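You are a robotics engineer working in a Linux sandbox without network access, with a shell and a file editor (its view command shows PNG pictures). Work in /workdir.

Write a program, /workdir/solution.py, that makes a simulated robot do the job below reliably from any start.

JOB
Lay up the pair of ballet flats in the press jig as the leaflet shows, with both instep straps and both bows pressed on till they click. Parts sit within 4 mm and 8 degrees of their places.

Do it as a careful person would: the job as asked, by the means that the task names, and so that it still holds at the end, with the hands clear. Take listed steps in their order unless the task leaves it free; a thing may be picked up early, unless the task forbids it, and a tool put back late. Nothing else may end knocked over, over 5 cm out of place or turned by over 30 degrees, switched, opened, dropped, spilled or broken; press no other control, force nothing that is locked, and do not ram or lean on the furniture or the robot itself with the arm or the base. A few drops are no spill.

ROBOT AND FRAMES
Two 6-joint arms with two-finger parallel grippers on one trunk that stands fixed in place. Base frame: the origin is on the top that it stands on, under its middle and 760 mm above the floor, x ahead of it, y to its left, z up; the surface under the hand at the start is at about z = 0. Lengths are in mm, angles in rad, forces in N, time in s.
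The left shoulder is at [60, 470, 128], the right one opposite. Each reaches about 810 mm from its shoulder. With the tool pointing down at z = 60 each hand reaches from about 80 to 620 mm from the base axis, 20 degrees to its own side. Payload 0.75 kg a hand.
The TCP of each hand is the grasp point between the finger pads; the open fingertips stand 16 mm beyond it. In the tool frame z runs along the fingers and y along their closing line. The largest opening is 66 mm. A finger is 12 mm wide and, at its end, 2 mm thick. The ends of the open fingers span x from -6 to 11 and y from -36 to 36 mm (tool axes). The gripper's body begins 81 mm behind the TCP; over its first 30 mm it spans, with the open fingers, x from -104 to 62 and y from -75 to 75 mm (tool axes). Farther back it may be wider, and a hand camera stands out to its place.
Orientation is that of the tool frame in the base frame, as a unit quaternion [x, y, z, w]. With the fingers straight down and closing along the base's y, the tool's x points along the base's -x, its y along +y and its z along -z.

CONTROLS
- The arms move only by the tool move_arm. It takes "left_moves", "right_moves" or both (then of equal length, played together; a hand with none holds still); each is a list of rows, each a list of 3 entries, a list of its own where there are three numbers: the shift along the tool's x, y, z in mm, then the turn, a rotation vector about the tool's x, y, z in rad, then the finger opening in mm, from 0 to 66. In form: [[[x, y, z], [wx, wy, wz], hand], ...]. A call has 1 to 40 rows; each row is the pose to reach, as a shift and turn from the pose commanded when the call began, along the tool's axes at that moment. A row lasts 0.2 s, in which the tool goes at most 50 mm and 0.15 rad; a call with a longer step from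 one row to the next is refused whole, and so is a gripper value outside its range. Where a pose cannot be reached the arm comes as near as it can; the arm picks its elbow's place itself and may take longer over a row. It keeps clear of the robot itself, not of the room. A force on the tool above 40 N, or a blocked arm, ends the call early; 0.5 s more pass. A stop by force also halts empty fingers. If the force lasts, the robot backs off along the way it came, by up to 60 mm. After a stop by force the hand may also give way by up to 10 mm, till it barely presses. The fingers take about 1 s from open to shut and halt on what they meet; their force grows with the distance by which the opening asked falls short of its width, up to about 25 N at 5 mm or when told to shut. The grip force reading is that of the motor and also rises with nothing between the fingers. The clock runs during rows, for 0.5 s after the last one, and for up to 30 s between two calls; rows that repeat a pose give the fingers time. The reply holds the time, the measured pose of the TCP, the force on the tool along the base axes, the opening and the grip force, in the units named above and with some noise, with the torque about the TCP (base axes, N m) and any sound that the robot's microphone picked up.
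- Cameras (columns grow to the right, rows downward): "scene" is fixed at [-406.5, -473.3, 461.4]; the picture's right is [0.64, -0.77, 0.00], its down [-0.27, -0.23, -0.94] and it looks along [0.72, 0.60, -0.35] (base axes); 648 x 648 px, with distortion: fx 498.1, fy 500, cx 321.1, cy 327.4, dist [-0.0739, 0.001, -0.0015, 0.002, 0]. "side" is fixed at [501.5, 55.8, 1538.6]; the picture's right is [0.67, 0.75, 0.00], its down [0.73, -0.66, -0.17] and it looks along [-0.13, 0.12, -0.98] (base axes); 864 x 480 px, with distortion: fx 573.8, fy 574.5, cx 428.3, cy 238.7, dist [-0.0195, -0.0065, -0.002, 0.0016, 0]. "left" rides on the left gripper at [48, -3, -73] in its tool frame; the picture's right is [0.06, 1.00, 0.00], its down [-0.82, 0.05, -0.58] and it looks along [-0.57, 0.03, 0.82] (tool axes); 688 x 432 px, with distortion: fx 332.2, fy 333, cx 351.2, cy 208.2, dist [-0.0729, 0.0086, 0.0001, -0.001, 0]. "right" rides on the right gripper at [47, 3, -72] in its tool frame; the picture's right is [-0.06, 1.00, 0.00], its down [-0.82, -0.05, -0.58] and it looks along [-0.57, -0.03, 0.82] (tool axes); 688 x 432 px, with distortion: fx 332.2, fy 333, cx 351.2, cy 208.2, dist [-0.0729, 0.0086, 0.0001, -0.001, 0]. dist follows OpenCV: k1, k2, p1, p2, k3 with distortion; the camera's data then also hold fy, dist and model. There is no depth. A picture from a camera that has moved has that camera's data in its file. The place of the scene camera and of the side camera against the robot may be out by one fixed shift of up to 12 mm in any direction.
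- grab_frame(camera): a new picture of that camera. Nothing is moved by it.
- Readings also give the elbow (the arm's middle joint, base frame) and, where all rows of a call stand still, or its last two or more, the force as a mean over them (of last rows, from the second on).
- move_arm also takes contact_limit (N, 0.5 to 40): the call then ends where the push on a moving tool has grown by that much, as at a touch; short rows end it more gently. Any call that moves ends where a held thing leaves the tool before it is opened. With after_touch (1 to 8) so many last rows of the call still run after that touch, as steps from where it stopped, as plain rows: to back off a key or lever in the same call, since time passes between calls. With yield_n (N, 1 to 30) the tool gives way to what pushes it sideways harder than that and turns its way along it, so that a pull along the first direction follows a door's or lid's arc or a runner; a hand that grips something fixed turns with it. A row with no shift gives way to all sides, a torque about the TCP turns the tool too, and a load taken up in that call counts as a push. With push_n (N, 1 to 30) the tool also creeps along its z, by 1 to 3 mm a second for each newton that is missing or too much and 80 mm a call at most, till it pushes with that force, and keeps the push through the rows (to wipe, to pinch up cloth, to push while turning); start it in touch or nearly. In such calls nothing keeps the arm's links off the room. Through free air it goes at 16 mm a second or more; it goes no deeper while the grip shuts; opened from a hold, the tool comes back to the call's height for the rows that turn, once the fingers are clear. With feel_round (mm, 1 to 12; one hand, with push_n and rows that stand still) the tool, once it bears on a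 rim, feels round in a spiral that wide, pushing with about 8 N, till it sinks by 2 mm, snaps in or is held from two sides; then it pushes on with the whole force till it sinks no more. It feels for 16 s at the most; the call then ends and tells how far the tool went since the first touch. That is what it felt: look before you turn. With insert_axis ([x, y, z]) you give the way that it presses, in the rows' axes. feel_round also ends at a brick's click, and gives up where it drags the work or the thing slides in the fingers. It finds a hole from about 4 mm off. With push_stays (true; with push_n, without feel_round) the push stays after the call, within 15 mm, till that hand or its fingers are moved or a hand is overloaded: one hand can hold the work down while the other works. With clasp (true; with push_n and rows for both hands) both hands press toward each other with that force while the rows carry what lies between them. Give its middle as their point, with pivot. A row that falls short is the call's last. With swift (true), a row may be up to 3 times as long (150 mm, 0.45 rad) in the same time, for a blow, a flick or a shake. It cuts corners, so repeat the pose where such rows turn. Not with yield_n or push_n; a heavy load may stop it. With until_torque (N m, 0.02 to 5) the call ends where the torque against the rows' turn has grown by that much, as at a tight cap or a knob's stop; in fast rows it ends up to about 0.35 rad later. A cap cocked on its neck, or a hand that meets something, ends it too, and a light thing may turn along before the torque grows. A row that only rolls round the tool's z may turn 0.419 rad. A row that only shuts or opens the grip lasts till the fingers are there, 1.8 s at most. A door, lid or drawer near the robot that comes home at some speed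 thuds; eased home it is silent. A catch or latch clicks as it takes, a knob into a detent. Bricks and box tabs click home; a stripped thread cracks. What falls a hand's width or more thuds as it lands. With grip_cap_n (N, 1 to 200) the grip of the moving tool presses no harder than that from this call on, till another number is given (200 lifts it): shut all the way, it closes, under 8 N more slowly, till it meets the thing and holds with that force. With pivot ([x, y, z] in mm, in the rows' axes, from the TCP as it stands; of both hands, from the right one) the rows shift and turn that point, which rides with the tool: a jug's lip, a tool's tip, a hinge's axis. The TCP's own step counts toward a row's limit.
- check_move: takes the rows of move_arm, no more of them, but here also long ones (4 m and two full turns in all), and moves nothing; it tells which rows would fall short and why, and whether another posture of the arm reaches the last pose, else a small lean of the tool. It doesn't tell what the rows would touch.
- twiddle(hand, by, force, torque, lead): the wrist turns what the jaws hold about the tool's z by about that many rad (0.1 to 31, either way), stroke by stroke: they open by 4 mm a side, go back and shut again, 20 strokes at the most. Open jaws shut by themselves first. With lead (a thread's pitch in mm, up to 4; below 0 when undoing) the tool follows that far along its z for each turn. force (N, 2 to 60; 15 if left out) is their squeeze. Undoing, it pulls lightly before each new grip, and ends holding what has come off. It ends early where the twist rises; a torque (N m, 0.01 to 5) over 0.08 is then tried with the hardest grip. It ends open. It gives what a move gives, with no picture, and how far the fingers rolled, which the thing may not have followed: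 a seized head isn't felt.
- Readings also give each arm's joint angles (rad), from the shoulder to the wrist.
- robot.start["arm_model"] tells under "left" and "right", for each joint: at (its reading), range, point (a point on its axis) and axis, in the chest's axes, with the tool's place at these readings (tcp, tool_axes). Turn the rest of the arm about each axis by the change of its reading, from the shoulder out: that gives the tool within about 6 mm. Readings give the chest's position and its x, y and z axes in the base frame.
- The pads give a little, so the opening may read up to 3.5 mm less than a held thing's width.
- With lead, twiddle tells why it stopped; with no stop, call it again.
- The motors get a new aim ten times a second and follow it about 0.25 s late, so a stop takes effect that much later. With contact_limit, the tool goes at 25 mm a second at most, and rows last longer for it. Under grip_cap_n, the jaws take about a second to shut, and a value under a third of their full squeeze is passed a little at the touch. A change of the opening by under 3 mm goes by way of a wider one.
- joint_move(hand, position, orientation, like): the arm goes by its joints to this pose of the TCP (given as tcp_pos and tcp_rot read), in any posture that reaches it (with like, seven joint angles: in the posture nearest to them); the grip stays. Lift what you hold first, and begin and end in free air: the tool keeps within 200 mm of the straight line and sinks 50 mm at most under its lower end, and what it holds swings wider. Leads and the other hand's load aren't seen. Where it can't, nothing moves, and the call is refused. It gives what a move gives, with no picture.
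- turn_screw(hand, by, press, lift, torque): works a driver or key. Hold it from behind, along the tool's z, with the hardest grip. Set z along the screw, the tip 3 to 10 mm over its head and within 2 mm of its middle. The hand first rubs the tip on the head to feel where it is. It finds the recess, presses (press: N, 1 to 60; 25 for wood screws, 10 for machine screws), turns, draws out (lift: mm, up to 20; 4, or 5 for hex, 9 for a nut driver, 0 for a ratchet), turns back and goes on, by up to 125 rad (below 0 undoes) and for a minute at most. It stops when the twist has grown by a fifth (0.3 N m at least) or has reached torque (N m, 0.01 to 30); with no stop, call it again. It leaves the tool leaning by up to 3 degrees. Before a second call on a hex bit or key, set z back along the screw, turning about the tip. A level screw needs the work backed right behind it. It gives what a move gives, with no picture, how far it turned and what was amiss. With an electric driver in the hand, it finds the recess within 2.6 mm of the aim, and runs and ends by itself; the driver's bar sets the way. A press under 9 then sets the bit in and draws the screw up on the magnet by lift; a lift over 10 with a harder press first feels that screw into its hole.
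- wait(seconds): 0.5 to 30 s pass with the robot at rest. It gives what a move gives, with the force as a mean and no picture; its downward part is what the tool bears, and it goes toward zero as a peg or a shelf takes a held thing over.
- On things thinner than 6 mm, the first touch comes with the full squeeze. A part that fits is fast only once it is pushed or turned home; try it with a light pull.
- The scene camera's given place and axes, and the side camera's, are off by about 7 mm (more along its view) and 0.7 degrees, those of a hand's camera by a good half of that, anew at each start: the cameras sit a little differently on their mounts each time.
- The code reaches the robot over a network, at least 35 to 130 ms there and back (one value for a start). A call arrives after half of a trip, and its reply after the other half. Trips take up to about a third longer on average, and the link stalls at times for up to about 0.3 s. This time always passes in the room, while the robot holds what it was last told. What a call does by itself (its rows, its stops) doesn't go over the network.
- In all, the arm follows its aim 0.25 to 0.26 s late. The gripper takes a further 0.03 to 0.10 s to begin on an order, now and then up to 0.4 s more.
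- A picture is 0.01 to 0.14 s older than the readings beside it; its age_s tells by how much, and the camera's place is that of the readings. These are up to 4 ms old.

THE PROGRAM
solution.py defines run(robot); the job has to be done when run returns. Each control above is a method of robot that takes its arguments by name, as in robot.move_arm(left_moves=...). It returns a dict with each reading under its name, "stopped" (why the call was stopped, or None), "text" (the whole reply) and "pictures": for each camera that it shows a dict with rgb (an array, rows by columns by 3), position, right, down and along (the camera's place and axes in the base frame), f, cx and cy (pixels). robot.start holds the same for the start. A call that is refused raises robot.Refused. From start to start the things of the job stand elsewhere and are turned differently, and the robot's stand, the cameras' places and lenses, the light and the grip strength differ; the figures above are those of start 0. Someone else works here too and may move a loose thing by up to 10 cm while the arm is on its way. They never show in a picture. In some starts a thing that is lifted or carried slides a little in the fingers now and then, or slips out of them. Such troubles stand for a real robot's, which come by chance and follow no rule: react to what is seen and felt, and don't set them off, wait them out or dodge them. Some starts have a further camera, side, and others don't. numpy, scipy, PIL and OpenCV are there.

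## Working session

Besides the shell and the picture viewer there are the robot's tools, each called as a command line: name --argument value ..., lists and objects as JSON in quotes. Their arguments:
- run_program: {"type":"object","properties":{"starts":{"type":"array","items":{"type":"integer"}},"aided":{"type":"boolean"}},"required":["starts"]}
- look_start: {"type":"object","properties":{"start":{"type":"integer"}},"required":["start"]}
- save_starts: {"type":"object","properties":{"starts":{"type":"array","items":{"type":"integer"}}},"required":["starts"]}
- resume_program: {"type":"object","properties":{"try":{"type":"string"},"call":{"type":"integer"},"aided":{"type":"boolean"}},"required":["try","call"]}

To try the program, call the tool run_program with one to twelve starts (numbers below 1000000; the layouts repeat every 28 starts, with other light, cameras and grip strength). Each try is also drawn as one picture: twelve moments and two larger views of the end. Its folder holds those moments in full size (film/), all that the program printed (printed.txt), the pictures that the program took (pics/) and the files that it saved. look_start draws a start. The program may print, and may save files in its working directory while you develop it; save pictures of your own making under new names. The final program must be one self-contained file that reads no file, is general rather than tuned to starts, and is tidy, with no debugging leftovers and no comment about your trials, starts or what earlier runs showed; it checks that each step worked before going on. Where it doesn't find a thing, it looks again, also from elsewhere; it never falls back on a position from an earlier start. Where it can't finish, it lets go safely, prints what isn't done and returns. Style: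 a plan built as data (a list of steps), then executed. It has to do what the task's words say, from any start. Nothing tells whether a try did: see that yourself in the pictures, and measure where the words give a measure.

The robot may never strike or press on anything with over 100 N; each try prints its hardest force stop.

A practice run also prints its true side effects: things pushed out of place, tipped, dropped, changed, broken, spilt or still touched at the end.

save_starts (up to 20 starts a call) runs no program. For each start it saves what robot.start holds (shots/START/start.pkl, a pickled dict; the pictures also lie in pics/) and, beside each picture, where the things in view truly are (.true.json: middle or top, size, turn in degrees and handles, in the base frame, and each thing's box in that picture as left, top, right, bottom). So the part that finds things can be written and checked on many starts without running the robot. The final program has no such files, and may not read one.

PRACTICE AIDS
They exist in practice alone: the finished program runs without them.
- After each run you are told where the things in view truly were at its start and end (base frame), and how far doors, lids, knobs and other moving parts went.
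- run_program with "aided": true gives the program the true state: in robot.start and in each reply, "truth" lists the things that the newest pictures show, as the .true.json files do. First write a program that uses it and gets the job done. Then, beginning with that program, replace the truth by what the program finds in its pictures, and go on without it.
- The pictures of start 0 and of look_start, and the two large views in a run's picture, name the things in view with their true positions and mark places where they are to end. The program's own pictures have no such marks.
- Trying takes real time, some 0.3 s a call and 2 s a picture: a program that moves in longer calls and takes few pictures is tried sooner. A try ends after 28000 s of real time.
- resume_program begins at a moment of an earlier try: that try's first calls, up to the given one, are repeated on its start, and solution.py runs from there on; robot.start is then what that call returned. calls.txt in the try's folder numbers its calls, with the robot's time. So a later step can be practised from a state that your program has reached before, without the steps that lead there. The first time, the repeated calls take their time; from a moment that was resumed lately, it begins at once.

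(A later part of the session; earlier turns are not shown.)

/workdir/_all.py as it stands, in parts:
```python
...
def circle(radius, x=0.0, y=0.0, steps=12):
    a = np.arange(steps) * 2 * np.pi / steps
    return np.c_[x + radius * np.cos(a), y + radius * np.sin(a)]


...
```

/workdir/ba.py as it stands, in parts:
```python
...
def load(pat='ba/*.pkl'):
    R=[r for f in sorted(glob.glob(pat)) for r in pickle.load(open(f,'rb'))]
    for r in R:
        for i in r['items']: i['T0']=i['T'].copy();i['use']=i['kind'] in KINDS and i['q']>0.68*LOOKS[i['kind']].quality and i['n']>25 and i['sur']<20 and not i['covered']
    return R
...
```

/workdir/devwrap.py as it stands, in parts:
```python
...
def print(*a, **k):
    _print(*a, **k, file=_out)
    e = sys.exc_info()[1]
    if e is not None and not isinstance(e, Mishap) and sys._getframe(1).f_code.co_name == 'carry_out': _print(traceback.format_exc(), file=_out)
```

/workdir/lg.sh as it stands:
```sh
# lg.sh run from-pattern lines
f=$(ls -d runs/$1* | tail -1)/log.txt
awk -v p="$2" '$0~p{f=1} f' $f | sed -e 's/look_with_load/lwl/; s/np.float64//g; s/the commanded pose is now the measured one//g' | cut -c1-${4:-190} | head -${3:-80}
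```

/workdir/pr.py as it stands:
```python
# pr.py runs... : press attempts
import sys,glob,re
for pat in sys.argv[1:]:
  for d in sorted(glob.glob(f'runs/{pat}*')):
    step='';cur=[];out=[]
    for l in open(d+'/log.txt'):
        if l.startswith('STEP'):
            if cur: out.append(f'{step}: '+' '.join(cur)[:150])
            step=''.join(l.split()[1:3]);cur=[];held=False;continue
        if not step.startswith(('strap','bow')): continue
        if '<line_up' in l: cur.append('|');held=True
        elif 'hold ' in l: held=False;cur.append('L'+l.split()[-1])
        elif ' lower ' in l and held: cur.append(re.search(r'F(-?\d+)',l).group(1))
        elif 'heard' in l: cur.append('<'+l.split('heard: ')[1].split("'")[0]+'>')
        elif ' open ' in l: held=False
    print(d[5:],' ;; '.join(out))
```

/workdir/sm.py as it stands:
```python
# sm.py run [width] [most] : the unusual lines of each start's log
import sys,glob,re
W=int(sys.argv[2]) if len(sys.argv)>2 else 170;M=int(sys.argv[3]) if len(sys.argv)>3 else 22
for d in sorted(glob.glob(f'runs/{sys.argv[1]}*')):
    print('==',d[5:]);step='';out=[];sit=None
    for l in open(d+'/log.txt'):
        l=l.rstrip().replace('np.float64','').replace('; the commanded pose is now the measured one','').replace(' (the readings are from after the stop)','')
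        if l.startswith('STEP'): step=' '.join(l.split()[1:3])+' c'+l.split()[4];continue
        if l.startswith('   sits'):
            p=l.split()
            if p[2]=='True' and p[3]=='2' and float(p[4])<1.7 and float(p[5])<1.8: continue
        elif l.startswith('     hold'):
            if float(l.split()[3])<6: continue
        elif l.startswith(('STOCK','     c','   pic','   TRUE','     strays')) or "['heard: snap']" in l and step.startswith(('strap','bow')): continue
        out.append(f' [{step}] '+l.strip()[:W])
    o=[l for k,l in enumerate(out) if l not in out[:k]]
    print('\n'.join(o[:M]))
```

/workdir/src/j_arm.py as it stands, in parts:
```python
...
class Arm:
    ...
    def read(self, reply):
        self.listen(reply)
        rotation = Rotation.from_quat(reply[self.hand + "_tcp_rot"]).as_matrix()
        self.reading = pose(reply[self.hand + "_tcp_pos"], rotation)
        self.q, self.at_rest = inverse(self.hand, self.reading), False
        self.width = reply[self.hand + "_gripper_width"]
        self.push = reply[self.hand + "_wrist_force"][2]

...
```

run_program --starts '[74,75,76,77,78,79,80,81,82,83]' --aided true

```text
start 74: the program ran to its end; ended at 989 s after 921 calls; force stops 0; side effects: none; picture: runs/024_start74/film.png
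truly, at the start (base frame, mm): low heel middle [584.0, 353.0, 7.0], turned -79.0 degrees; left cup sole middle [265.0, 333.0, 7.0], turned -86.0 degrees; steel shank middle [367.0, 506.0, 17.0], turned -106.0 degrees; forefoot cushion middle [297.0, 525.0, 17.0], turned -106.0 degrees; left insole middle [283.0, 446.0, 17.0], turned -106.0 degrees; gel heel pad middle [237.0, 542.0, 18.0], turned -106.0 degrees; left pink upper middle [257.0, 216.0, 22.0], turned -83.0 degrees; low heel middle [596.0, -237.0, 7.0], turned -73.0 degrees; right cup sole middle [348.0, -170.0, 7.0], turned -91.0 degrees; steel shank middle [246.0, -372.0, 17.0], turned -85.0 degrees; forefoot cushion middle [318.0, -366.0, 17.0], turned -85.0 degrees; right insole middle [293.0, -288.0, 17.0], turned -85.0 degrees; gel heel pad middle [380.0, -360.0, 18.0], turned -85.0 degrees; right pink upper middle [146.0, -184.0, 22.0], turned 180.0 degrees; instep strap middle [445.0, 212.0, 15.0], turned 121.0 degrees; white bow middle [527.0, 474.0, 5.0], turned -67.0 degrees
truly, at the end (base frame, mm): low heel middle [248.0, 102.0, 17.0], turned -89.0 degrees; left cup sole middle [319.0, 102.0, 25.0], turned -90.0 degrees; steel shank middle [300.0, 101.0, 23.0], turned 91.0 degrees; forefoot cushion middle [360.0, 101.0, 23.0], turned -89.0 degrees; left insole middle [319.0, 102.0, 27.0], turned -89.0 degrees; gel heel pad middle [252.0, 101.0, 28.0], turned -89.0 degrees; left pink upper middle [319.0, 101.0, 50.0], turned -90.0 degrees; low heel middle [248.0, -2.0, 17.0], turned -90.0 degrees; right cup sole middle [319.0, -2.0, 25.0], turned -90.0 degrees; steel shank middle [300.0, -2.0, 23.0], turned -89.0 degrees; forefoot cushion middle [360.0, -2.0, 23.0], turned -91.0 degrees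; right insole middle [318.0, -3.0, 27.0], turned -90.0 degrees; gel heel pad middle [251.0, -2.0, 28.0], turned -91.0 degrees; right pink upper middle [319.0, -2.0, 50.0], turned -90.0 degrees; instep strap middle [307.0, 103.0, 62.0], turned -89.0 degrees; white bow middle [370.0, 99.0, 64.0], turned 90.0 degrees

start 75: the program ran to its end; ended at 937 s after 921 calls; force stops 0; side effects: none; picture: runs/024_start75/film.png
truly, at the start (base frame, mm): low heel middle [552.0, 458.0, 7.0], turned 91.0 degrees; left cup sole middle [139.0, 197.0, 7.0], turned -179.0 degrees; steel shank middle [376.0, 531.0, 17.0], turned -93.0 degrees; forefoot cushion middle [303.0, 534.0, 17.0], turned -93.0 degrees; left insole middle [307.0, 454.0, 17.0], turned -93.0 degrees; gel heel pad middle [241.0, 538.0, 18.0], turned -93.0 degrees; left pink upper middle [303.0, 295.0, 22.0], turned -100.0 degrees; low heel middle [226.0, -427.0, 7.0], turned -176.0 degrees; right cup sole middle [316.0, -113.0, 7.0], turned -77.0 degrees; steel shank middle [240.0, -330.0, 17.0], turned -90.0 degrees; forefoot cushion middle [313.0, -330.0, 17.0], turned -90.0 degrees; right insole middle [295.0, -250.0, 17.0], turned -90.0 degrees; gel heel pad middle [375.0, -330.0, 18.0], turned -90.0 degrees; right pink upper middle [131.0, -33.0, 22.0], turned 1.0 degrees; instep strap middle [249.0, 623.0, 15.0], turned 168.0 degrees; white bow middle [472.0, 548.0, 5.0], turned -102.0 degrees
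truly, at the end (base frame, mm): low heel middle [248.0, 152.0, 17.0], turned -90.0 degrees; left cup sole middle [319.0, 151.0, 25.0], turned -90.0 degrees; steel shank middle [300.0, 151.0, 23.0], turned -90.0 degrees; forefoot cushion middle [360.0, 151.0, 23.0], turned -90.0 degrees; left insole middle [319.0, 151.0, 27.0], turned -90.0 degrees; gel heel pad middle [252.0, 151.0, 28.0], turned -90.0 degrees; left pink upper middle [319.0, 151.0, 50.0], turned -90.0 degrees; low heel middle [248.0, 48.0, 17.0], turned -90.0 degrees; right cup sole middle [319.0, 49.0, 25.0], turned -90.0 degrees; steel shank middle [300.0, 49.0, 23.0], turned -89.0 degrees; forefoot cushion middle [360.0, 49.0, 23.0], turned 90.0 degrees; right insole middle [319.0, 49.0, 27.0], turned -90.0 degrees; gel heel pad middle [251.0, 49.0, 28.0], turned -90.0 degrees; right pink upper middle [319.0, 49.0, 50.0], turned -90.0 degrees; instep strap middle [307.0, 153.0, 62.0], turned 90.0 degrees; white bow middle [370.0, 149.0, 64.0], turned -89.0 degrees

start 76: the program ran to its end; ended at 815 s after 792 calls; force stops 0; side effects: none; picture: runs/024_start76/film.png
truly, at the start (base frame, mm): low heel middle [493.0, 603.0, 7.0], turned 56.0 degrees; left cup sole middle [300.0, 353.0, 7.0], turned -92.0 degrees; steel shank middle [364.0, 553.0, 17.0], turned -78.0 degrees; forefoot cushion middle [293.0, 538.0, 17.0], turned -78.0 degrees; left insole middle [317.0, 461.0, 17.0], turned -78.0 degrees; gel heel pad middle [232.0, 525.0, 18.0], turned -78.0 degrees; left pink upper middle [326.0, 265.0, 22.0], turned -88.0 degrees; low heel middle [507.0, -262.0, 7.0], turned -2.0 degrees; right cup sole middle [30.0, -225.0, 7.0], turned 147.0 degrees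; steel shank middle [245.0, -304.0, 17.0], turned -98.0 degrees; forefoot cushion middle [317.0, -315.0, 17.0], turned -98.0 degrees; right insole middle [311.0, -233.0, 17.0], turned -98.0 degrees; gel heel pad middle [379.0, -324.0, 18.0], turned -98.0 degrees; right pink upper middle [291.0, -74.0, 22.0], turned 77.0 degrees; instep strap middle [517.0, 344.0, 15.0], turned -157.0 degrees; white bow middle [450.0, 404.0, 5.0], turned -79.0 degrees
truly, at the end (base frame, mm): low heel middle [248.0, 152.0, 17.0], turned -90.0 degrees; left cup sole middle [319.0, 152.0, 25.0], turned -90.0 degrees; steel shank middle [300.0, 151.0, 23.0], turned -89.0 degrees; forefoot cushion middle [360.0, 152.0, 23.0], turned -89.0 degrees; left insole middle [319.0, 152.0, 27.0], turned -89.0 degrees; gel heel pad middle [251.0, 151.0, 28.0], turned -90.0 degrees; left pink upper middle [318.0, 151.0, 50.0], turned -90.0 degrees; low heel middle [248.0, 48.0, 17.0], turned -90.0 degrees; right cup sole middle [319.0, 49.0, 25.0], turned -90.0 degrees; steel shank middle [300.0, 49.0, 23.0], turned -91.0 degrees; forefoot cushion middle [359.0, 48.0, 23.0], turned 90.0 degrees; right insole middle [319.0, 49.0, 27.0], turned -91.0 degrees; gel heel pad middle [251.0, 49.0, 28.0], turned -90.0 degrees; right pink upper middle [320.0, 49.0, 50.0], turned -90.0 degrees; instep strap middle [306.0, 153.0, 62.0], turned 91.0 degrees; white bow middle [369.0, 150.0, 64.0], turned -90.0 degrees

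start 77: the program ran to its end; ended at 825 s after 806 calls; force stops 0; side effects: none; picture: runs/024_start77/film.png
truly, at the start (base frame, mm): low heel middle [508.0, 390.0, 7.0], turned -146.0 degrees; left cup sole middle [297.0, 338.0, 7.0], turned -94.0 degrees; steel shank middle [367.0, 527.0, 17.0], turned -93.0 degrees; forefoot cushion middle [294.0, 530.0, 17.0], turned -93.0 degrees; left insole middle [298.0, 450.0, 17.0], turned -93.0 degrees; gel heel pad middle [232.0, 533.0, 18.0], turned -93.0 degrees; left pink upper middle [110.0, 179.0, 22.0], turned 153.0 degrees; low heel middle [390.0, -167.0, 7.0], turned 125.0 degrees; right cup sole middle [147.0, -226.0, 7.0], turned -2.0 degrees; steel shank middle [266.0, -344.0, 17.0], turned -86.0 degrees; forefoot cushion middle [339.0, -339.0, 17.0], turned -86.0 degrees; right insole middle [315.0, -260.0, 17.0], turned -86.0 degrees; gel heel pad middle [401.0, -334.0, 18.0], turned -86.0 degrees; right pink upper middle [310.0, -72.0, 22.0], turned -89.0 degrees; instep strap middle [270.0, 230.0, 15.0], turned -160.0 degrees; white bow middle [539.0, 489.0, 5.0], turned -133.0 degrees
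truly, at the end (base frame, mm): low heel middle [248.0, 152.0, 17.0], turned -90.0 degrees; left cup sole middle [319.0, 151.0, 25.0], turned -90.0 degrees; steel shank middle [300.0, 151.0, 23.0], turned -91.0 degrees; forefoot cushion middle [360.0, 150.0, 23.0], turned -89.0 degrees; left insole middle [319.0, 151.0, 27.0], turned -90.0 degrees; gel heel pad middle [252.0, 151.0, 28.0], turned -90.0 degrees; left pink upper middle [320.0, 151.0, 50.0], turned -90.0 degrees; low heel middle [248.0, 48.0, 17.0], turned -90.0 degrees; right cup sole middle [319.0, 49.0, 25.0], turned -90.0 degrees; steel shank middle [300.0, 49.0, 23.0], turned -90.0 degrees; forefoot cushion middle [360.0, 49.0, 23.0], turned 90.0 degrees; right insole middle [319.0, 49.0, 27.0], turned -90.0 degrees; gel heel pad middle [251.0, 48.0, 28.0], turned -91.0 degrees; right pink upper middle [319.0, 49.0, 50.0], turned -90.0 degrees; instep strap middle [308.0, 153.0, 62.0], turned -90.0 degrees; white bow middle [371.0, 148.0, 64.0], turned -90.0 degrees

start 78: the program ran to its end; ended at 874 s after 832 calls; force stops 0; side effects: none; picture: runs/024_start78/film.png
truly, at the start (base frame, mm): low heel middle [498.0, 359.0, 7.0], turned -119.0 degrees; left cup sole middle [340.0, 344.0, 7.0], turned -73.0 degrees; steel shank middle [362.0, 559.0, 17.0], turned -80.0 degrees; forefoot cushion middle [290.0, 547.0, 17.0], turned -80.0 degrees; left insole middle [312.0, 469.0, 17.0], turned -80.0 degrees; gel heel pad middle [229.0, 536.0, 18.0], turned -80.0 degrees; left pink upper middle [126.0, 195.0, 22.0], turned -175.0 degrees; low heel middle [356.0, -428.0, 7.0], turned 160.0 degrees; right cup sole middle [329.0, -164.0, 7.0], turned -90.0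 degrees; steel shank middle [253.0, -335.0, 17.0], turned -92.0 degrees; forefoot cushion middle [326.0, -337.0, 17.0], turned -92.0 degrees; right insole middle [312.0, -257.0, 17.0], turned -92.0 degrees; gel heel pad middle [388.0, -340.0, 18.0], turned -92.0 degrees; right pink upper middle [253.0, -53.0, 22.0], turned -92.0 degrees; instep strap middle [543.0, 464.0, 15.0], turned -149.0 degrees; white bow middle [460.0, 471.0, 5.0], turned -66.0 degrees
truly, at the end (base frame, mm): low heel middle [248.0, 152.0, 17.0], turned -90.0 degrees; left cup sole middle [319.0, 151.0, 25.0], turned -90.0 degrees; steel shank middle [299.0, 152.0, 23.0], turned -89.0 degrees; forefoot cushion middle [360.0, 151.0, 23.0], turned -89.0 degrees; left insole middle [319.0, 152.0, 27.0], turned -90.0 degrees; gel heel pad middle [251.0, 151.0, 28.0], turned -90.0 degrees; left pink upper middle [319.0, 151.0, 50.0], turned -90.0 degrees; low heel middle [248.0, 48.0, 17.0], turned -91.0 degrees; right cup sole middle [319.0, 48.0, 25.0], turned -90.0 degrees; steel shank middle [299.0, 49.0, 23.0], turned -91.0 degrees; forefoot cushion middle [360.0, 49.0, 23.0], turned 89.0 degrees; right insole middle [319.0, 49.0, 27.0], turned -90.0 degrees; gel heel pad middle [251.0, 49.0, 28.0], turned -91.0 degrees; right pink upper middle [319.0, 49.0, 50.0], turned -90.0 degrees; instep strap middle [307.0, 153.0, 62.0], turned -90.0 degrees; white bow middle [370.0, 149.0, 64.0], turned 90.0 degrees

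start 79: the program ran to its end; ended at 833 s after 857 calls; force stops 0; side effects: none; picture: runs/024_start79/film.png
truly, at the start (base frame, mm): low heel middle [292.0, 507.0, 7.0], turned -71.0 degrees; left cup sole middle [294.0, 254.0, 7.0], turned -89.0 degrees; steel shank middle [382.0, 422.0, 17.0], turned -91.0 degrees; forefoot cushion middle [309.0, 423.0, 17.0], turned -91.0 degrees; left insole middle [316.0, 343.0, 17.0], turned -91.0 degrees; gel heel pad middle [247.0, 424.0, 18.0], turned -91.0 degrees; left pink upper middle [191.0, 120.0, 22.0], turned -70.0 degrees; low heel middle [525.0, -268.0, 7.0], turned 1.0 degrees; right cup sole middle [252.0, -265.0, 7.0], turned -82.0 degrees; steel shank middle [267.0, -452.0, 17.0], turned -88.0 degrees; forefoot cushion middle [340.0, -449.0, 17.0], turned -88.0 degrees; right insole middle [319.0, -370.0, 17.0], turned -88.0 degrees; gel heel pad middle [402.0, -447.0, 18.0], turned -88.0 degrees; right pink upper middle [303.0, -168.0, 22.0], turned -92.0 degrees; instep strap middle [620.0, 323.0, 15.0], turned 48.0 degrees; white bow middle [518.0, 406.0, 5.0], turned -115.0 degrees
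truly, at the end (base frame, mm): low heel middle [249.0, 52.0, 17.0], turned -89.0 degrees; left cup sole middle [319.0, 52.0, 25.0], turned -90.0 degrees; steel shank middle [300.0, 52.0, 23.0], turned -90.0 degrees; forefoot cushion middle [361.0, 52.0, 23.0], turned -90.0 degrees; left insole middle [320.0, 52.0, 27.0], turned -90.0 degrees; gel heel pad middle [252.0, 52.0, 28.0], turned -89.0 degrees; left pink upper middle [319.0, 52.0, 50.0], turned -90.0 degrees; low heel middle [248.0, -52.0, 17.0], turned -90.0 degrees; right cup sole middle [319.0, -51.0, 25.0], turned -90.0 degrees; steel shank middle [300.0, -51.0, 23.0], turned -91.0 degrees; forefoot cushion middle [360.0, -51.0, 23.0], turned -90.0 degrees; right insole middle [319.0, -52.0, 27.0], turned -90.0 degrees; gel heel pad middle [251.0, -51.0, 28.0], turned -90.0 degrees; right pink upper middle [320.0, -51.0, 50.0], turned -90.0 degrees; instep strap middle [307.0, 54.0, 62.0], turned -89.0 degrees; white bow middle [370.0, 51.0, 64.0], turned -90.0 degrees

start 80: the program ran to its end; ended at 826 s after 810 calls; force stops 0; side effects: none; picture: runs/024_start80/film.png
truly, at the start (base frame, mm): low heel middle [554.0, 525.0, 7.0], turned -155.0 degrees; left cup sole middle [57.0, 210.0, 7.0], turned -164.0 degrees; steel shank middle [381.0, 472.0, 17.0], turned -95.0 degrees; forefoot cushion middle [308.0, 478.0, 17.0], turned -95.0 degrees; left insole middle [309.0, 398.0, 17.0], turned -95.0 degrees; gel heel pad middle [246.0, 483.0, 18.0], turned -95.0 degrees; left pink upper middle [240.0, 253.0, 22.0], turned -120.0 degrees; low heel middle [589.0, -295.0, 7.0], turned 85.0 degrees; right cup sole middle [353.0, -209.0, 7.0], turned -85.0 degrees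; steel shank middle [249.0, -431.0, 17.0], turned -68.0 degrees; forefoot cushion middle [317.0, -404.0, 17.0], turned -68.0 degrees; right insole middle [270.0, -337.0, 17.0], turned -68.0 degrees; gel heel pad middle [374.0, -380.0, 18.0], turned -68.0 degrees; right pink upper middle [236.0, -103.0, 22.0], turned -92.0 degrees; instep strap middle [377.0, 590.0, 15.0], turned -149.0 degrees; white bow middle [472.0, 462.0, 5.0], turned -124.0 degrees
truly, at the end (base frame, mm): low heel middle [248.0, 101.0, 17.0], turned -90.0 degrees; left cup sole middle [319.0, 102.0, 25.0], turned -90.0 degrees; steel shank middle [299.0, 101.0, 23.0], turned -90.0 degrees; forefoot cushion middle [360.0, 102.0, 23.0], turned -90.0 degrees; left insole middle [319.0, 102.0, 27.0], turned -90.0 degrees; gel heel pad middle [252.0, 101.0, 28.0], turned -89.0 degrees; left pink upper middle [319.0, 102.0, 50.0], turned -90.0 degrees; low heel middle [248.0, -2.0, 17.0], turned -90.0 degrees; right cup sole middle [319.0, -1.0, 25.0], turned -90.0 degrees; steel shank middle [301.0, -1.0, 23.0], turned -90.0 degrees; forefoot cushion middle [359.0, 0.0, 23.0], turned -91.0 degrees; right insole middle [318.0, -1.0, 27.0], turned -90.0 degrees; gel heel pad middle [250.0, -1.0, 28.0], turned -90.0 degrees; right pink upper middle [320.0, -1.0, 50.0], turned -90.0 degrees; instep strap middle [307.0, 104.0, 62.0], turned -90.0 degrees; white bow middle [370.0, 100.0, 64.0], turned -89.0 degrees

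start 81: the program ran to its end; ended at 857 s after 843 calls; force stops 0; side effects: none; picture: runs/024_start81/film.png
truly, at the start (base frame, mm): low heel middle [589.0, 379.0, 7.0], turned 176.0 degrees; left cup sole middle [353.0, 197.0, 7.0], turned -140.0 degrees; steel shank middle [371.0, 438.0, 17.0], turned -92.0 degrees; forefoot cushion middle [298.0, 440.0, 17.0], turned -92.0 degrees; left insole middle [303.0, 360.0, 17.0], turned -92.0 degrees; gel heel pad middle [236.0, 442.0, 18.0], turned -92.0 degrees; left pink upper middle [141.0, 27.0, 22.0], turned -174.0 degrees; low heel middle [609.0, -220.0, 7.0], turned 44.0 degrees; right cup sole middle [267.0, -252.0, 7.0], turned -91.0 degrees; steel shank middle [254.0, -442.0, 17.0], turned -87.0 degrees; forefoot cushion middle [327.0, -439.0, 17.0], turned -87.0 degrees; right insole middle [305.0, -360.0, 17.0], turned -87.0 degrees; gel heel pad middle [389.0, -436.0, 18.0], turned -87.0 degrees; right pink upper middle [296.0, -167.0, 22.0], turned -91.0 degrees; instep strap middle [512.0, 455.0, 15.0], turned 145.0 degrees; white bow middle [464.0, 359.0, 5.0], turned -70.0 degrees
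truly, at the end (base frame, mm): low heel middle [248.0, 52.0, 17.0], turned -89.0 degrees; left cup sole middle [319.0, 52.0, 25.0], turned -90.0 degrees; steel shank middle [300.0, 51.0, 23.0], turned -90.0 degrees; left insole middle [319.0, 52.0, 27.0], turned -90.0 degrees; gel heel pad middle [252.0, 52.0, 28.0], turned -90.0 degrees; left pink upper middle [320.0, 52.0, 50.0], turned -91.0 degrees; low heel middle [248.0, -52.0, 17.0], turned -90.0 degrees; right cup sole middle [319.0, -52.0, 25.0], turned -90.0 degrees; steel shank middle [300.0, -51.0, 23.0], turned -91.0 degrees; forefoot cushion middle [360.0, -51.0, 23.0], turned -90.0 degrees; right insole middle [319.0, -52.0, 27.0], turned -90.0 degrees; gel heel pad middle [251.0, -51.0, 28.0], turned -90.0 degrees; right pink upper middle [320.0, -52.0, 50.0], turned -90.0 degrees; instep strap middle [308.0, 54.0, 62.0], turned 90.0 degrees; white bow middle [371.0, 49.0, 64.0], turned 90.0 degrees; instep strap middle [308.0, -53.0, 62.0], turned -90.0 degrees

start 82: the program ran to its end; ended at 816 s after 818 calls; force stops 0; side effects: none; picture: runs/024_start82/film.png
truly, at the start (base frame, mm): low heel middle [237.0, 540.0, 7.0], turned 138.0 degrees; left cup sole middle [319.0, 264.0, 7.0], turned -90.0 degrees; steel shank middle [381.0, 430.0, 17.0], turned -94.0 degrees; forefoot cushion middle [308.0, 434.0, 17.0], turned -94.0 degrees; left insole middle [311.0, 354.0, 17.0], turned -94.0 degrees; gel heel pad middle [246.0, 438.0, 18.0], turned -94.0 degrees; left pink upper middle [264.0, 168.0, 22.0], turned -85.0 degrees; low heel middle [519.0, -355.0, 7.0], turned 153.0 degrees; right cup sole middle [122.0, -83.0, 7.0], turned -3.0 degrees; steel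 shank middle [244.0, -411.0, 17.0], turned -89.0 degrees; forefoot cushion middle [317.0, -410.0, 17.0], turned -89.0 degrees; right insole middle [299.0, -330.0, 17.0], turned -89.0 degrees; gel heel pad middle [379.0, -409.0, 18.0], turned -89.0 degrees; right pink upper middle [330.0, -162.0, 22.0], turned -91.0 degrees; instep strap middle [635.0, 409.0, 15.0], turned 50.0 degrees; white bow middle [451.0, 423.0, 5.0], turned -74.0 degrees
truly, at the end (base frame, mm): low heel middle [248.0, 51.0, 17.0], turned -90.0 degrees; left cup sole middle [319.0, 51.0, 25.0], turned -91.0 degrees; steel shank middle [300.0, 51.0, 23.0], turned -90.0 degrees; forefoot cushion middle [361.0, 51.0, 23.0], turned -90.0 degrees; left insole middle [319.0, 51.0, 27.0], turned -90.0 degrees; gel heel pad middle [252.0, 52.0, 28.0], turned -90.0 degrees; left pink upper middle [319.0, 51.0, 50.0], turned -90.0 degrees; low heel middle [248.0, -52.0, 17.0], turned -90.0 degrees; right cup sole middle [319.0, -51.0, 25.0], turned -90.0 degrees; steel shank middle [299.0, -51.0, 23.0], turned -91.0 degrees; forefoot cushion middle [360.0, -51.0, 23.0], turned 89.0 degrees; right insole middle [318.0, -51.0, 27.0], turned -90.0 degrees; gel heel pad middle [251.0, -50.0, 28.0], turned 89.0 degrees; right pink upper middle [319.0, -51.0, 50.0], turned -90.0 degrees; instep strap middle [307.0, 53.0, 62.0], turned -90.0 degrees; white bow middle [370.0, 49.0, 64.0], turned -90.0 degrees

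start 83: the program ran to its end; ended at 853 s after 824 calls; force stops 0; side effects: none; picture: runs/024_start83/film.png
truly, at the start (base frame, mm): low heel middle [453.0, 272.0, 7.0], turned 170.0 degrees; left cup sole middle [299.0, 212.0, 7.0], turned 85.0 degrees; steel shank middle [365.0, 423.0, 17.0], turned -85.0 degrees; forefoot cushion middle [292.0, 417.0, 17.0], turned -85.0 degrees; left insole middle [307.0, 338.0, 17.0], turned -85.0 degrees; gel heel pad middle [230.0, 411.0, 18.0], turned -85.0 degrees; left pink upper middle [163.0, 47.0, 22.0], turned 170.0 degrees; low heel middle [496.0, -281.0, 7.0], turned -5.0 degrees; right cup sole middle [280.0, -240.0, 7.0], turned -82.0 degrees; steel shank middle [228.0, -435.0, 17.0], turned -86.0 degrees; forefoot cushion middle [301.0, -429.0, 17.0], turned -86.0 degrees; right insole middle [277.0, -351.0, 17.0], turned -86.0 degrees; gel heel pad middle [363.0, -424.0, 18.0], turned -86.0 degrees; right pink upper middle [137.0, -139.0, 22.0], turned -88.0 degrees; instep strap middle [517.0, 380.0, 15.0], turned 74.0 degrees; white bow middle [581.0, 301.0, 5.0], turned -107.0 degrees
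truly, at the end (base frame, mm): low heel middle [248.0, 52.0, 17.0], turned -89.0 degrees; left cup sole middle [319.0, 52.0, 25.0], turned -89.0 degrees; steel shank middle [300.0, 52.0, 23.0], turned -89.0 degrees; forefoot cushion middle [360.0, 53.0, 23.0], turned -88.0 degrees; left insole middle [319.0, 52.0, 27.0], turned -89.0 degrees; gel heel pad middle [251.0, 51.0, 28.0], turned -89.0 degrees; left pink upper middle [319.0, 52.0, 50.0], turned -89.0 degrees; low heel middle [248.0, -52.0, 17.0], turned -89.0 degrees; right cup sole middle [319.0, -51.0, 25.0], turned -90.0 degrees; steel shank middle [300.0, -51.0, 23.0], turned -90.0 degrees; forefoot cushion middle [360.0, -51.0, 23.0], turned -90.0 degrees; right insole middle [319.0, -51.0, 27.0], turned -90.0 degrees; gel heel pad middle [251.0, -52.0, 28.0], turned -91.0 degrees; right pink upper middle [319.0, -51.0, 50.0], turned -90.0 degrees; instep strap middle [307.0, 53.0, 62.0], turned 91.0 degrees; white bow middle [370.0, 51.0, 64.0], turned -89.0 degrees
```

```bash
cd /workdir && python3 sm.py 024 200 && python3 pr.py 024
```

```text
== 024_start74
 [heel -1 c108] hold right cost 7.1 [7.0, 0.0, 1.8, 5.5, 0.0, 45.6, 12.0] lean 26
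 [shank 1 c240] sits shank False 5 1.2 2.0 TRUE [299.0, 101.0, 23.0] 180.0 tilt 0
 [shank 1 c240] lay left shank: the shank does not sit in its place
 [shank 1 c240] sits shank False 5 1.3 2.2 TRUE [299.0, 101.0, 23.0] 180.0 tilt 0
 [shank 1 c240] hold left cost 9.9 [0.0, 0.0, 2.5, 1.0, 0.0, 11.4, 12.0] lean 3
 [shank 1 c240] lay left shank: the fingers shut to 0 mm on the shank
 [shank 1 c240] sits shank True 3 0.7 2.0 TRUE [300.0, 101.0, 23.0] 180.0 tilt 0
 [cushion 1 c372] !! 386 joint_move ['heard: thud', 'stopped (left hand): the held thing left the tool']
 [cushion 1 c372] lay left cushion: a move was stopped (stopped (left hand): the held thing left the tool)
 [cushion 1 c372] LOST cushion [305. 526.  69.]
 [cushion 1 c372] SEARCH cushion 4 views cpu 1: cushion+1 top() [298.3 525.   13.6] yaw -17 lean 0 q0.93 TRUE [293.0, 523.0, 17.0] -17.0 tilt 0
 [bow 1 c828] LOST bow [529. 473.  -1.]
 [bow 1 c828] lay left bow: the bow is not where it was
 [bow 1 c828] SEARCH bow 4 views cpu 2: bow+1 top() [600.3 416.    4.7] yaw 12 lean 0 q0.76 TRUE [599.0, 417.0, 5.0] 12.0 tilt 0
 [withdraw: 0 c920] END call 921 real 807 cpu 60
== 024_start75
 [heel -1 c123] RELAY heel+1 top() [ 215.4 -429.8    3.7] yaw -86 lean 0 q0.90
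 [heel -1 c123] !! 180 joint_move ['stopped (right hand): the held thing left the tool']
 [heel -1 c123] lay right heel: a move was stopped (stopped (right hand): the held thing left the tool)
 [heel -1 c123] LOST heel [251.  46.  50.]
 [heel -1 c123] SEARCH heel 4 views cpu 2: heel+1 top() [253.2  27.9  21. ] yaw -2 lean 0 q0.95 TRUE [262.0, 31.0, 23.0] -2.0 tilt 4
 [sole 1 c245] THEN check left heel; check right heel; lay left sole
 [check:heel -1 c251] sits heel True 2 0.7 3.0 TRUE [248.0, 48.0, 17.0] 1.0 tilt 0
 [shank 1 c341] sits shank True 3 0.7 -0.0 TRUE [300.0, 151.0, 23.0] 0.0 tilt 0
 [shank -1 c377] sits shank True 3 1.1 -0.6 TRUE [300.0, 48.0, 23.0] 1.0 tilt 0
 [upper -1 c716] !! 733 joint_move ['stopped (right hand): the held thing left the tool']
 [upper -1 c716] lay right upper: a move was stopped (stopped (right hand): the held thing left the tool)
 [upper -1 c716] LOST upper [127. -65.  68.]
 [upper -1 c716] SEARCH upper 4 views cpu 7: upper-1 top() [125.7 -40.3  22.7] yaw 90 lean 0 q0.80 TRUE [132.0, -39.0, 22.0] 90.0 tilt 0
 [withdraw: 0 c920] END call 921 real 806 cpu 61
== 024_start76
 [gel 1 c488] sits gel True 3 1.3 0.7 TRUE [251.0, 151.0, 28.0] 1.0 tilt 0
 [withdraw: 0 c791] END call 792 real 742 cpu 55
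== 024_start77
 [shank 1 c238] sits shank True 3 0.5 0.1 TRUE [300.0, 152.0, 23.0] -1.0 tilt 0
 [check:upper 1 c799] sits upper True 2 1.8 0.4 TRUE [320.0, 151.0, 50.0] 0.0 tilt 0
 [withdraw: 0 c805] END call 806 real 736 cpu 53
== 024_start78
 [shank 1 c229] sits shank True 3 0.8 1.0 TRUE [299.0, 151.0, 23.0] 1.0 tilt 0
 [bow -1 c734] REFUSED 753 joint_move it found no way there; nothing moved
 [bow -1 c734] REFUSED 757 joint_move it found no way there; nothing moved
 [bow -1 c734] lay right bow: a move was refused (it found no way there; nothing moved)
 [bow -1 c734] LOST bow [  90. -240.    0.]
 [bow -1 c734] SEARCH bow 4 views cpu 2: bow+1 top() [  90.4 -237.9    4.9] yaw -180 lean 0 q0.76 TRUE [370.0, 149.0, 64.0] 180.0 tilt 0
 [withdraw: 0 c831] END call 832 real 799 cpu 59
== 024_start79
 [shank 1 c253] sits shank True 3 0.4 0.4 TRUE [300.0, 52.0, 23.0] 0.0 tilt 0
 [shank -1 c295] sits shank True 3 0.4 -0.6 TRUE [300.0, -52.0, 23.0] -1.0 tilt 0
 [withdraw: 0 c856] END call 857 real 756 cpu 52
== 024_start80
 [shank 1 c262] sits shank True 2 1.9 1.2 TRUE [299.0, 101.0, 24.0] 1.0 tilt 3
 [shank -1 c305] sits shank True 3 1.2 -0.4 TRUE [301.0, -1.0, 23.0] 0.0 tilt 0
 [withdraw: 0 c809] END call 810 real 736 cpu 52
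== 024_start81
 [shank -1 c288] sits shank True 5 0.3 -0.1 TRUE [300.0, -51.0, 23.0] -1.0 tilt 0
 [upper 1 c582] !! 599 joint_move ['heard: thud', 'stopped (left hand): the held thing left the tool']
 [upper 1 c582] lay left upper: a move was stopped (stopped (left hand): the held thing left the tool)
 [upper 1 c582] LOST upper [137.  60. 100.]
 [upper 1 c582] SEARCH upper 4 views cpu 8: upper+1 top() [132.5  41.6  22.7] yaw -80 lean 0 q0.82 TRUE [134.0, 39.0, 22.0] -81.0 tilt 0
 [withdraw: 0 c842] END call 843 real 740 cpu 60
== 024_start82
 [heel -1 c106] sits heel True 2 0.9 1.8 TRUE [248.0, -52.0, 17.0] 0.0 tilt 0
 [shank 1 c248] sits shank True 3 1.1 0.2 TRUE [300.0, 51.0, 23.0] 0.0 tilt 0
 [shank -1 c290] sits shank True 3 1.4 1.8 TRUE [299.0, -51.0, 23.0] -1.0 tilt 0
 [withdraw: 0 c817] END call 818 real 720 cpu 51
== 024_start83
 [shank 1 c255] sits shank True 5 0.7 0.7 TRUE [300.0, 52.0, 23.0] 0.0 tilt 0
 [upper 1 c585] sits upper True 2 1.9 0.6 TRUE [319.0, 52.0, 50.0] 1.0 tilt 0
 [check:upper 1 c813] sits upper True 3 2.9 2.0 TRUE [319.0, 52.0, 50.0] 1.0 tilt 0
 [withdraw: 0 c823] END call 824 real 740 cpu 51
024_start74 strap1: L0 | <snap> 5 ;; strap-1: L0 | <snap> 6 ;; bow1: L0 L0 | 4 <snap> 11 ;; bow-1: L0 | 0 <snap> -0
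024_start75 strap1: L0 | <snap> 6 ;; strap-1: L0 | <snap> 10 ;; bow1: L0 | 4 <snap> 4 ;; bow-1: L26 | <snap> 7
024_start76 strap1: L0 | <snap> 6 ;; strap-1: L8 | <snap> 12 ;; bow1: L0 | 5 <snap> 6 ;; bow-1: L26 | 6 <snap> 7
024_start77 strap1: L0 | <snap> 6 ;; strap-1: L8 | 1 <snap> 2 ;; bow1: L0 | 4 <snap> 6 ;; bow-1: L26 | 0 1 <snap> 6
024_start78 strap1: L0 | <snap> 4 ;; strap-1: L0 | <snap> 2 ;; bow1: L0 | 4 <snap> 6 ;; bow-1: L16 L26 | 4 4 <snap> 10
024_start79 strap1: L8 | <snap> 4 ;; strap-1: L0 | <snap> 7 ;; bow1: L0 | <snap> 5 ;; bow-1: L0 | 4 <snap> 6
024_start80 strap1: L0 | <snap> 6 ;; strap-1: L0 | <snap> 5 ;; bow1: L0 | 5 <snap> 6 ;; bow-1: L0 | 1 2 3 <snap> 14
024_start81 strap1: L0 | <snap> 8 ;; strap-1: L0 | <snap> 6 ;; bow1: L8 | <snap> 5 ;; bow-1: L0 | <snap> 5
024_start82 strap1: L8 | <snap> 5 ;; strap-1: L0 | 5 <snap> 6 ;; bow1: L0 | <snap> 4 ;; bow-1: L0 | 4 <snap> 4
024_start83 strap1: L0 | <snap> 4 ;; strap-1: L0 | <snap> 6 ;; bow1: L0 | <snap> 6 ;; bow-1: L8 | 5 <snap> 8
```

```bash
cd /workdir && ./lg.sh 024_start78 "STEP bow -1" 50 170; sed -n 748,760p runs/024_start78/calls.txt | cut -c1-260; cat src/d_kinematics.py; grep -l REFUSED runs/*/log.txt; grep -h REFUSED runs/*/log.txt | cut -d' ' -f6- | sort | uniq -c
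```

```text
STEP bow -1 call 734 real 717 cpu 53
     hold right cost 3.6 [0.0, 0.0, 1.5, 6.0, 0.0, 36.3, 12.0] lean 16
   pic140 c738 pick<pick bow:0.66/106/2/2
     c741 approach off [-1.1 -0.1 -0.8] yaw -1.8 trim [ 0  1  2  1  0 -1] F2
   pic141 c742 pick<pick bow:0.75/141/3/3
     c743 open 48 -> 48.0 moved [-0.2  0.5 -0.2] F2
     c746 approach off [ 0.2 -0.3  1.1] yaw -0.3 trim [-1 -2  4  2 -3 -2] F4
     c747 r lower  tip [ 542.4 -206.2    4.1] off [0.3 0.3 0.7] dq [-1  0 -2  5  2 -5] F3 w48.0
     c748 r lower  tip [ 542.4 -206.7    2.8] off [ 0.3 -0.1  0.2] dq [ 0  1 -3 -3  3 -1] F3 w48.0
     c749 open 0 -> 36.2 moved [-0.1 -0.1 -0.5] F3
     c751 r rise   tip [ 542.1 -206.9   44.3] off [-0.1 -0.2  1.9] dq [ 0 -4  1 -2  1  0] F-5 w36.2
   REFUSED 753 joint_move it found no way there; nothing moved
   REFUSED 757 joint_move it found no way there; nothing moved
lay right bow: a move was refused (it found no way there; nothing moved)
     c760 r rise   tip [427.2 -27.  178.9] off [-0.3 -0.4 -1.3] dq [0 0 5 1 0 4] F-5 w36.2
     c763 r lower  tip [  90.3 -238.3   73.1] off [0.2 1.7 1.4] dq [ 0  2 -7 -2  3  6] F5 w36.2
     c764 r lower  tip [  89.8 -238.3   65.4] off [-0.2  1.7  1.3] dq [ 1  1 -6 -1  2  1] F4 w36.2
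     c765 r lower  tip [  89.4 -238.3   57.6] off [-0.5  1.7  1. ] dq [ 1  1 -5  1  1 -4] F4 w36.2
     c766 r lower  tip [  89.1 -238.4   49.6] off [-0.8  1.5  0.5] dq [ 1  1 -4  2 -2 -7] F4 w36.2
     c767 r lower  tip [  89.3 -238.5   42.7] off [-0.7  1.5  1.2] dq [ 2  0 -5  1  2  0] F4 w36.2
     c768 r lower  tip [  89.4 -238.6   34.9] off [-0.6  1.3  0.9] dq [ 0 -1 -3  2  0 -8] F4 w36.2
     c769 r lower  tip [  89.6 -238.4   27.1] off [-0.5  1.5  0.6] dq [ 3  0 -3 -3 -2  8] F3 w36.2
     c770 r lower  tip [  89.4 -238.5   20. ] off [-0.6  1.4  1. ] dq [ 2 -2 -3  0 -1 -2] F4 w36.2
     c771 r lower  tip [  88.7 -238.1   12.3] off [-1.2  1.8  0.9] dq [ 2 -1 -4  3 -2 -4] F4 w36.2
     c772 r lower  tip [  90.1 -238.3    5.2] off [-0.   1.7  1.3] dq [ 3  4 -9 -3 10  9] F4 w36.2
     c773 open 47 -> 47.5 moved [-0.4 -0.1 -0.7] F2
     c775 r rise   tip [  89.  -238.2   39.5] off [-0.6  0.2  0.1] dq [ 1  1 -2  3  1 -1] F-5 w47.5
     c776 open 66 -> 66.1 moved [-0.2  0.3  0.7] F-4
   LOST bow [  90. -240.    0.]
     strays 1 bow+1 top() [  90.7 -232.6   -1.1] yaw 1 lean 16 q0.84; bow+1 top(0, 90) [  89.2 -235.4    6.4] yaw 10 lean 19 q0.69;
   pic142 c779 search<search tray:0.98/238/1/1 jig:0.78/71/2/2 upper:0.73/95/1/1 upper:0.75/94/0/0 strap:0.63/17/0/0
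   pic143 c782 look_closely<looks_round 
   pic144 c785 look_closely<looks_round jig:0.71/44/1/1
     strays 3 bow+1 top() [  90.1 -236.8    3.8] yaw -179 lean 5 q0.78; bow+1 top() [  89.8 -238.1    4.5] yaw -180 lean 4 q0.76; bow+1 top() [  90.2 -238.1    4.4] yaw -
   pic145 c788 look_closely<looks_round 
   SEARCH bow 4 views cpu 2: bow+1 top() [  90.4 -237.9    4.9] yaw -180 lean 0 q0.76 TRUE [370.0, 149.0, 64.0] 180.0 tilt 0
     hold right cost 3.1 [0.0, 0.0, 1.5, 6.0, 0.0, 36.3, 12.0] lean 26
   pic146 c791 pick<pick bow:0.71/154/1/1
     c794 approach off [1.  0.9 0.6] yaw 1.6 trim [-1 -1  0  0 -2 -1] F3
   pic147 c795 pick<pick bow:0.72/152/1/1
     c796 open 48 -> 48.0 moved [-0.6 -0.4 -0.8] F4
     c797 r lower  tip [  90.4 -237.4    4.4] off [-0.2  0.4 -0.1] dq [ 1  4 -4  0  4 -8] F4 w48.0
     c798 open 0 -> 36.4 moved [ 0.1  0.2 -0.3] F7
     c800 r rise   tip [  91.3 -236.6   44. ] off [ 0.8  0.5 -0.1] dq [ 2 -1 -1 -5 -4  5] F-6 w36.4
   pic148 c804 lwl<bring_near upper:0.89/81/1/1 upper:0.84/112/3/3 bow:0.81/132/0/0 bow*:0.88/126/2/2
     c807 approach off [-1.2 -0.2 -1.4] yaw -1.5 trim [0 1 0 1 2 2] F3
   pic149 c808 lwl<line_up upper:0.88/132/1/1 upper:0.71/103/1/1 bow:0.78/136/2/2 bow*:0.78/124/0/0
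     c811 approach off [-0.1  0.3  0.2] yaw 0.8 trim [ 1  3 -4  2  5  1] F3
     c812 r lower  tip [375.3  54.8  64.4] off [-0.2  0.8  0.6] dq [ 1 -1  0  0 -3 -8] F4 w36.4
     c813 r lower  tip [375.6  54.8  64.3] off [0.1 0.9 2.5] dq [  0   0  -7   1   3 -10] F4 w36.4
748 781.4 s joint_move
749 782.9 s move_arm
750 783.8 s joint_move
751 784.7 s joint_move
752 786.8 s joint_move
753 788.6 s joint_move
754 790.3 s joint_move
755 792.0 s joint_move
756 793.7 s wait
757 794.6 s joint_move
758 795.7 s joint_move
759 796.6 s joint_move
760 799.6 s joint_move


# ---------------------------------------------------------------- the arms' geometry

HANDS = ("left", "right")
SIDE = {"left": 1, "right": -1}
UPPER_ARM = np.array([59.55, 0.0, 300.0])
FOREARM, WRIST_TO_TCP = 300.0, 199.75
JOINT_LOW = np.array([-3.0, -1.75, 0.42, -2.9, 0.3, -2.98])
JOINT_HIGH = np.array([3.0, 1.17, 3.0, 2.9, 2.17, 2.98])
TOOL_DOWN = np.diag([-1.0, 1.0, -1.0])


def shoulder(hand):
    return np.array([60.0, 470.0 * SIDE[hand], 128.0])


def linkage(hand, q):
    """The tool's pose, and a point on each joint's axis with that axis."""
    sign = -SIDE[hand]
    waist = rot_z(sign * q[0])
    upper = waist @ rot_y(q[1])
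    fore = upper @ rot_y(q[2])
    rolled = fore @ rot_z(sign * q[3])
    bent = rolled @ rot_y(q[4])
    base = shoulder(hand)
    elbow = base + upper @ UPPER_ARM
    wrist = elbow + fore[:, 2] * FOREARM
    axes = np.array([sign * waist[:, 2], waist[:, 1], waist[:, 1], sign * fore[:, 2], rolled[:, 1], sign * bent[:, 2]])
    tool = pose(wrist + bent[:, 2] * WRIST_TO_TCP, bent @ rot_z(sign * q[5]))
    return tool, np.array([base, base, elbow, wrist, wrist, wrist]), axes


def forward(hand, q):
    return linkage(hand, q)[0]


def jacobian(hand, q):
    """The tool's step, in its own frame, for a turn of each joint."""
    tool, points, axes = linkage(hand, q)
    R = tool[:3, :3]
    return np.vstack([(np.cross(axes, tool[:3, 3] - points) @ R).T, (axes @ R).T])


def inverse(hand, T):
    """The joint angles, elbow up, for a pose of the tool; None where it lies too far."""
    sign = -SIDE[hand]
    wrist = T[:3, 3] - T[:3, 2] * WRIST_TO_TCP - shoulder(hand)
    bearing, out = np.arctan2(wrist[1], wrist[0]), np.hypot(wrist[0], wrist[1])
    length, crank = np.linalg.norm(UPPER_ARM), np.arctan2(UPPER_ARM[0], UPPER_ARM[2])
    cosine = (wrist @ wrist - length ** 2 - FOREARM ** 2) / (2 * length * FOREARM)
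    if abs(cosine) > 1:
        return None
    bend = np.arccos(cosine)
    lift = np.arctan2(out, wrist[2]) - np.arctan2(FOREARM * np.sin(bend), length + FOREARM * cosine) - crank
    M = (rot_z(bearing) @ rot_y(lift + bend + crank)).T @ T[:3, :3]
    return np.array([sign * bearing, lift, bend + crank, sign * np.arctan2(M[1, 2], M[0, 2]),
                     np.arccos(np.clip(M[2, 2], -1, 1)), sign * np.arctan2(M[2, 1], -M[2, 0])])


def joint_room(q):
    """The least angle by which the joints stay inside their ranges."""
    return -1.0 if q is None else min((q - JOINT_LOW).min(), (JOINT_HIGH - q).min())
runs/011_start34/log.txt
runs/013_start32/log.txt
runs/014_start42/log.txt
runs/014_start44/log.txt
runs/014_start45/log.txt
runs/019_start41/log.txt
runs/020_start46/log.txt
runs/020_start47/log.txt
runs/020_start49/log.txt
runs/020_start53/log.txt
runs/021_start46/log.txt
runs/023_start70/log.txt
runs/024_start78/log.txt
    124 joint_move it found no way there; nothing moved
```

```bash
cd /workdir && cat > t23.py <<'E'
import pickle,glob,numpy as np,sys
import importlib.util
exec(''.join(open(f).read() for f in sorted(glob.glob('src/*.py'))))
np.set_printoptions(precision=2,suppress=True,linewidth=200)
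for d in ['024_start78','023_start70','020_start46','020_start47','020_start49','020_start53','019_start41']:
    L=pickle.load(open(f'runs/{d}/calls.pkl','rb'))['log']
    last=None;n=0
    for i,e in enumerate(L):
        if e is None: continue
        name,kw,r=e
        if isinstance(r,str):
            h=kw['hand'];n+=1
            if n<4:
                o='left' if h=='right' else 'right'
                print(d,i+1,h,'from',np.array(last[h+'_joint angles']),np.array(last[h+'_tcp_pos']),'to',np.array(kw['like']),np.array(kw['position']),'other',np.array(last[o+'_tcp_pos']))
        elif name!='grab_frame': last=r
E
python3 t23.py
```

```text
024_start78 753 right from [0.43 0.45 0.   1.15 0.18 1.27 2.79] [ 535.  -214.6  177.4] to [ 1.06  0.82  0.    0.47 -0.15  1.7  -2.14] [368.01  21.06 177.75] other [245.2 467.2 301.7]
024_start78 757 right from [ 0.9   0.76  0.    0.64 -0.06  1.59 -0.91] [426.7 -26.  157.6] to [ 1.06  0.82  0.    0.47 -0.15  1.7  -2.14] [368.01  21.06 177.75] other [245.  467.3 301.8]
023_start70 978 right from [ 0.33  0.81  0.    0.5  -0.09  1.68 -2.79] [ 611.8 -300.9  174.5] to [1.04 0.44 0.   1.1  0.09 1.62 0.99] [286.29 -50.49 185.57] other [265.7 477.7 302.9]
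020_start46 809 left from [0.8  0.03 0.   2.3  0.47 1.32 0.54] [139.1 264.5  60.9] to [ 1.79  0.16  0.    2.11 -0.53  1.69  2.6 ] [111.98 244.56 106.14] other [ 264.7 -465.9  303.6]
020_start46 811 left from [ 0.8  -0.07  0.    2.24  0.45  1.46  0.61] [139.3 264.9 101.6] to [ 1.79  0.24  0.    2.14 -0.53  1.6   2.66] [112.07 243.99  71.87] other [ 264.7 -465.9  303.6]
020_start46 813 left from [ 0.8  -0.07  0.    2.24  0.45  1.47  0.62] [139.6 264.9 102.3] to [ 1.79  0.16  0.    2.11 -0.53  1.69  2.6 ] [111.98 244.56 106.14] other [ 264.7 -465.9  303.7]
020_start47 182 right from [ 0.77 -0.3   0.    2.52 -0.35  1.2   2.47] [ 219.3 -405.    68.2] to [ 0.67 -0.32  0.    2.58 -0.38  1.13  2.44] [ 221.94 -427.72   57.43] other [271.2 475.3 304.3]
020_start47 184 right from [ 0.68 -0.41  0.    2.49 -0.36  1.32  2.36] [ 221.  -427.3   98.4] to [ 0.67 -0.31  0.    2.58 -0.38  1.13  2.44] [ 221.29 -428.23   55.67] other [271.2 475.3 304.5]
020_start47 186 right from [ 0.76 -0.37  0.    2.45 -0.34  1.32  2.41] [ 221.4 -405.9   98.8] to [ 0.67 -0.31  0.    2.58 -0.38  1.13  2.44] [ 221.29 -428.23   55.67] other [271.1 475.4 304.7]
020_start49 823 left from [-0.36  0.25  0.    1.85  1.03  0.86  1.52] [537.6 513.  115.7] to [ 0.64  0.16  0.    2.14  0.68  1.7  -2.65] [154.67 244.85 117.05] other [ 252.3 -471.5  301.3]
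020_start49 826 left from [-0.36  0.26  0.    1.86  1.02  0.86  1.52] [535.9 512.5 112.6] to [ 0.64  0.16  0.    2.14  0.68  1.7  -2.65] [154.67 244.85 117.05] other [ 252.3 -471.5  301.3]
020_start49 827 left from [-0.36  0.26  0.    1.86  1.02  0.86  1.52] [535.9 512.5 112.6] to [ 0.64  0.11  0.    2.08  0.7   1.79 -2.59] [155.77 241.73 148.26] other [ 252.3 -471.5  301.3]
020_start53 175 left from [ 0.54 -0.1   0.    2.53  0.79  1.14  0.79] [150.8 265.2  57.8] to [ 0.63  0.37  0.    2.07  0.63  1.79 -2.7 ] [161.63 254.29  89.54] other [ 256.1 -475.9  300. ]
020_start53 176 left from [ 0.54 -0.1   0.    2.53  0.79  1.14  0.79] [150.8 265.2  57.8] to [ 0.66  0.38  0.    1.97  0.67  1.85 -2.63] [171.58 232.04 104.96] other [ 256.1 -475.9  300. ]
020_start53 178 left from [ 0.54 -0.24  0.    2.46  0.74  1.29  0.92] [150.  265.2 103.8] to [ 0.63  0.37  0.    2.07  0.63  1.79 -2.7 ] [161.63 254.29  89.54] other [ 256.1 -475.9  300. ]
019_start41 188 left from [-0.54  0.09  0.    2.29  1.29  0.45  1.4 ] [445.7 603.8  58.3] to [-0.59  0.02  0.    2.51  2.15  0.6  -2.54] [430.39 604.92  81.91] other [ 265.4 -464.7  299. ]
019_start41 258 left from [0.61 0.24 0.   2.01 0.35 1.45 0.5 ] [237.3 263.   56.9] to [-0.57 -0.    0.    2.48  2.01  0.51 -2.39] [429.86 604.49  80.59] other [ 265.3 -464.7  299. ]
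```

```bash
cd /workdir && cat > t24.py <<'E'
import pickle,glob,numpy as np,cv2
A=[];R=[]
for d in sorted(glob.glob('runs/0[12]*/calls.pkl')):
    try: L=pickle.load(open(d,'rb'))['log']
    except Exception as e: continue
    last=None
    for e in L:
        if e is None: continue
        name,kw,r=e
        if name=='joint_move' and last is not None and 'like' in kw:
            h=kw['hand'];q=np.delete(kw['like'],2);q0=np.delete(last[h+'_joint angles'],2)
            (R if isinstance(r,str) else A).append(np.r_[q,q0,h=='left'])
        if not isinstance(r,str) and name!='grab_frame': last=r
A=np.array(A);R=np.array(R);np.savez('ref.npz',A=A,R=R);print(A.shape,R.shape)
ims=[]
for (i,j,lo,hi) in ((5,4,(-3.1,0.2),(3.1,2.3)),(1,2,(-1,0.3),(1.3,3)),(3,4,(-3,0.2),(3,2.3)),(0,2,(-2,0.3),(2.5,3))):
    im=np.full((400,600,3),255,np.uint8)
    for X,c,r in ((A,(150,150,150),1),(R,(0,0,255),3)):
        for q in X:
            cv2.circle(im,(int((q[i]-lo[0])/(hi[0]-lo[0])*600),int(400-(q[j]-lo[1])/(hi[1]-lo[1])*400)),r,c,-1)
    cv2.putText(im,f'q{i} {lo[0]}..{hi[0]} vs q{j} {lo[1]}..{hi[1]}',(5,15),0,0.5,(255,0,0));ims.append(im)
cv2.imwrite('v/a.png',np.vstack([np.hstack(ims[:2]),np.hstack(ims[2:])]))
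E
python3 t24.py
```

```text
(21006, 13) (124, 13)
```

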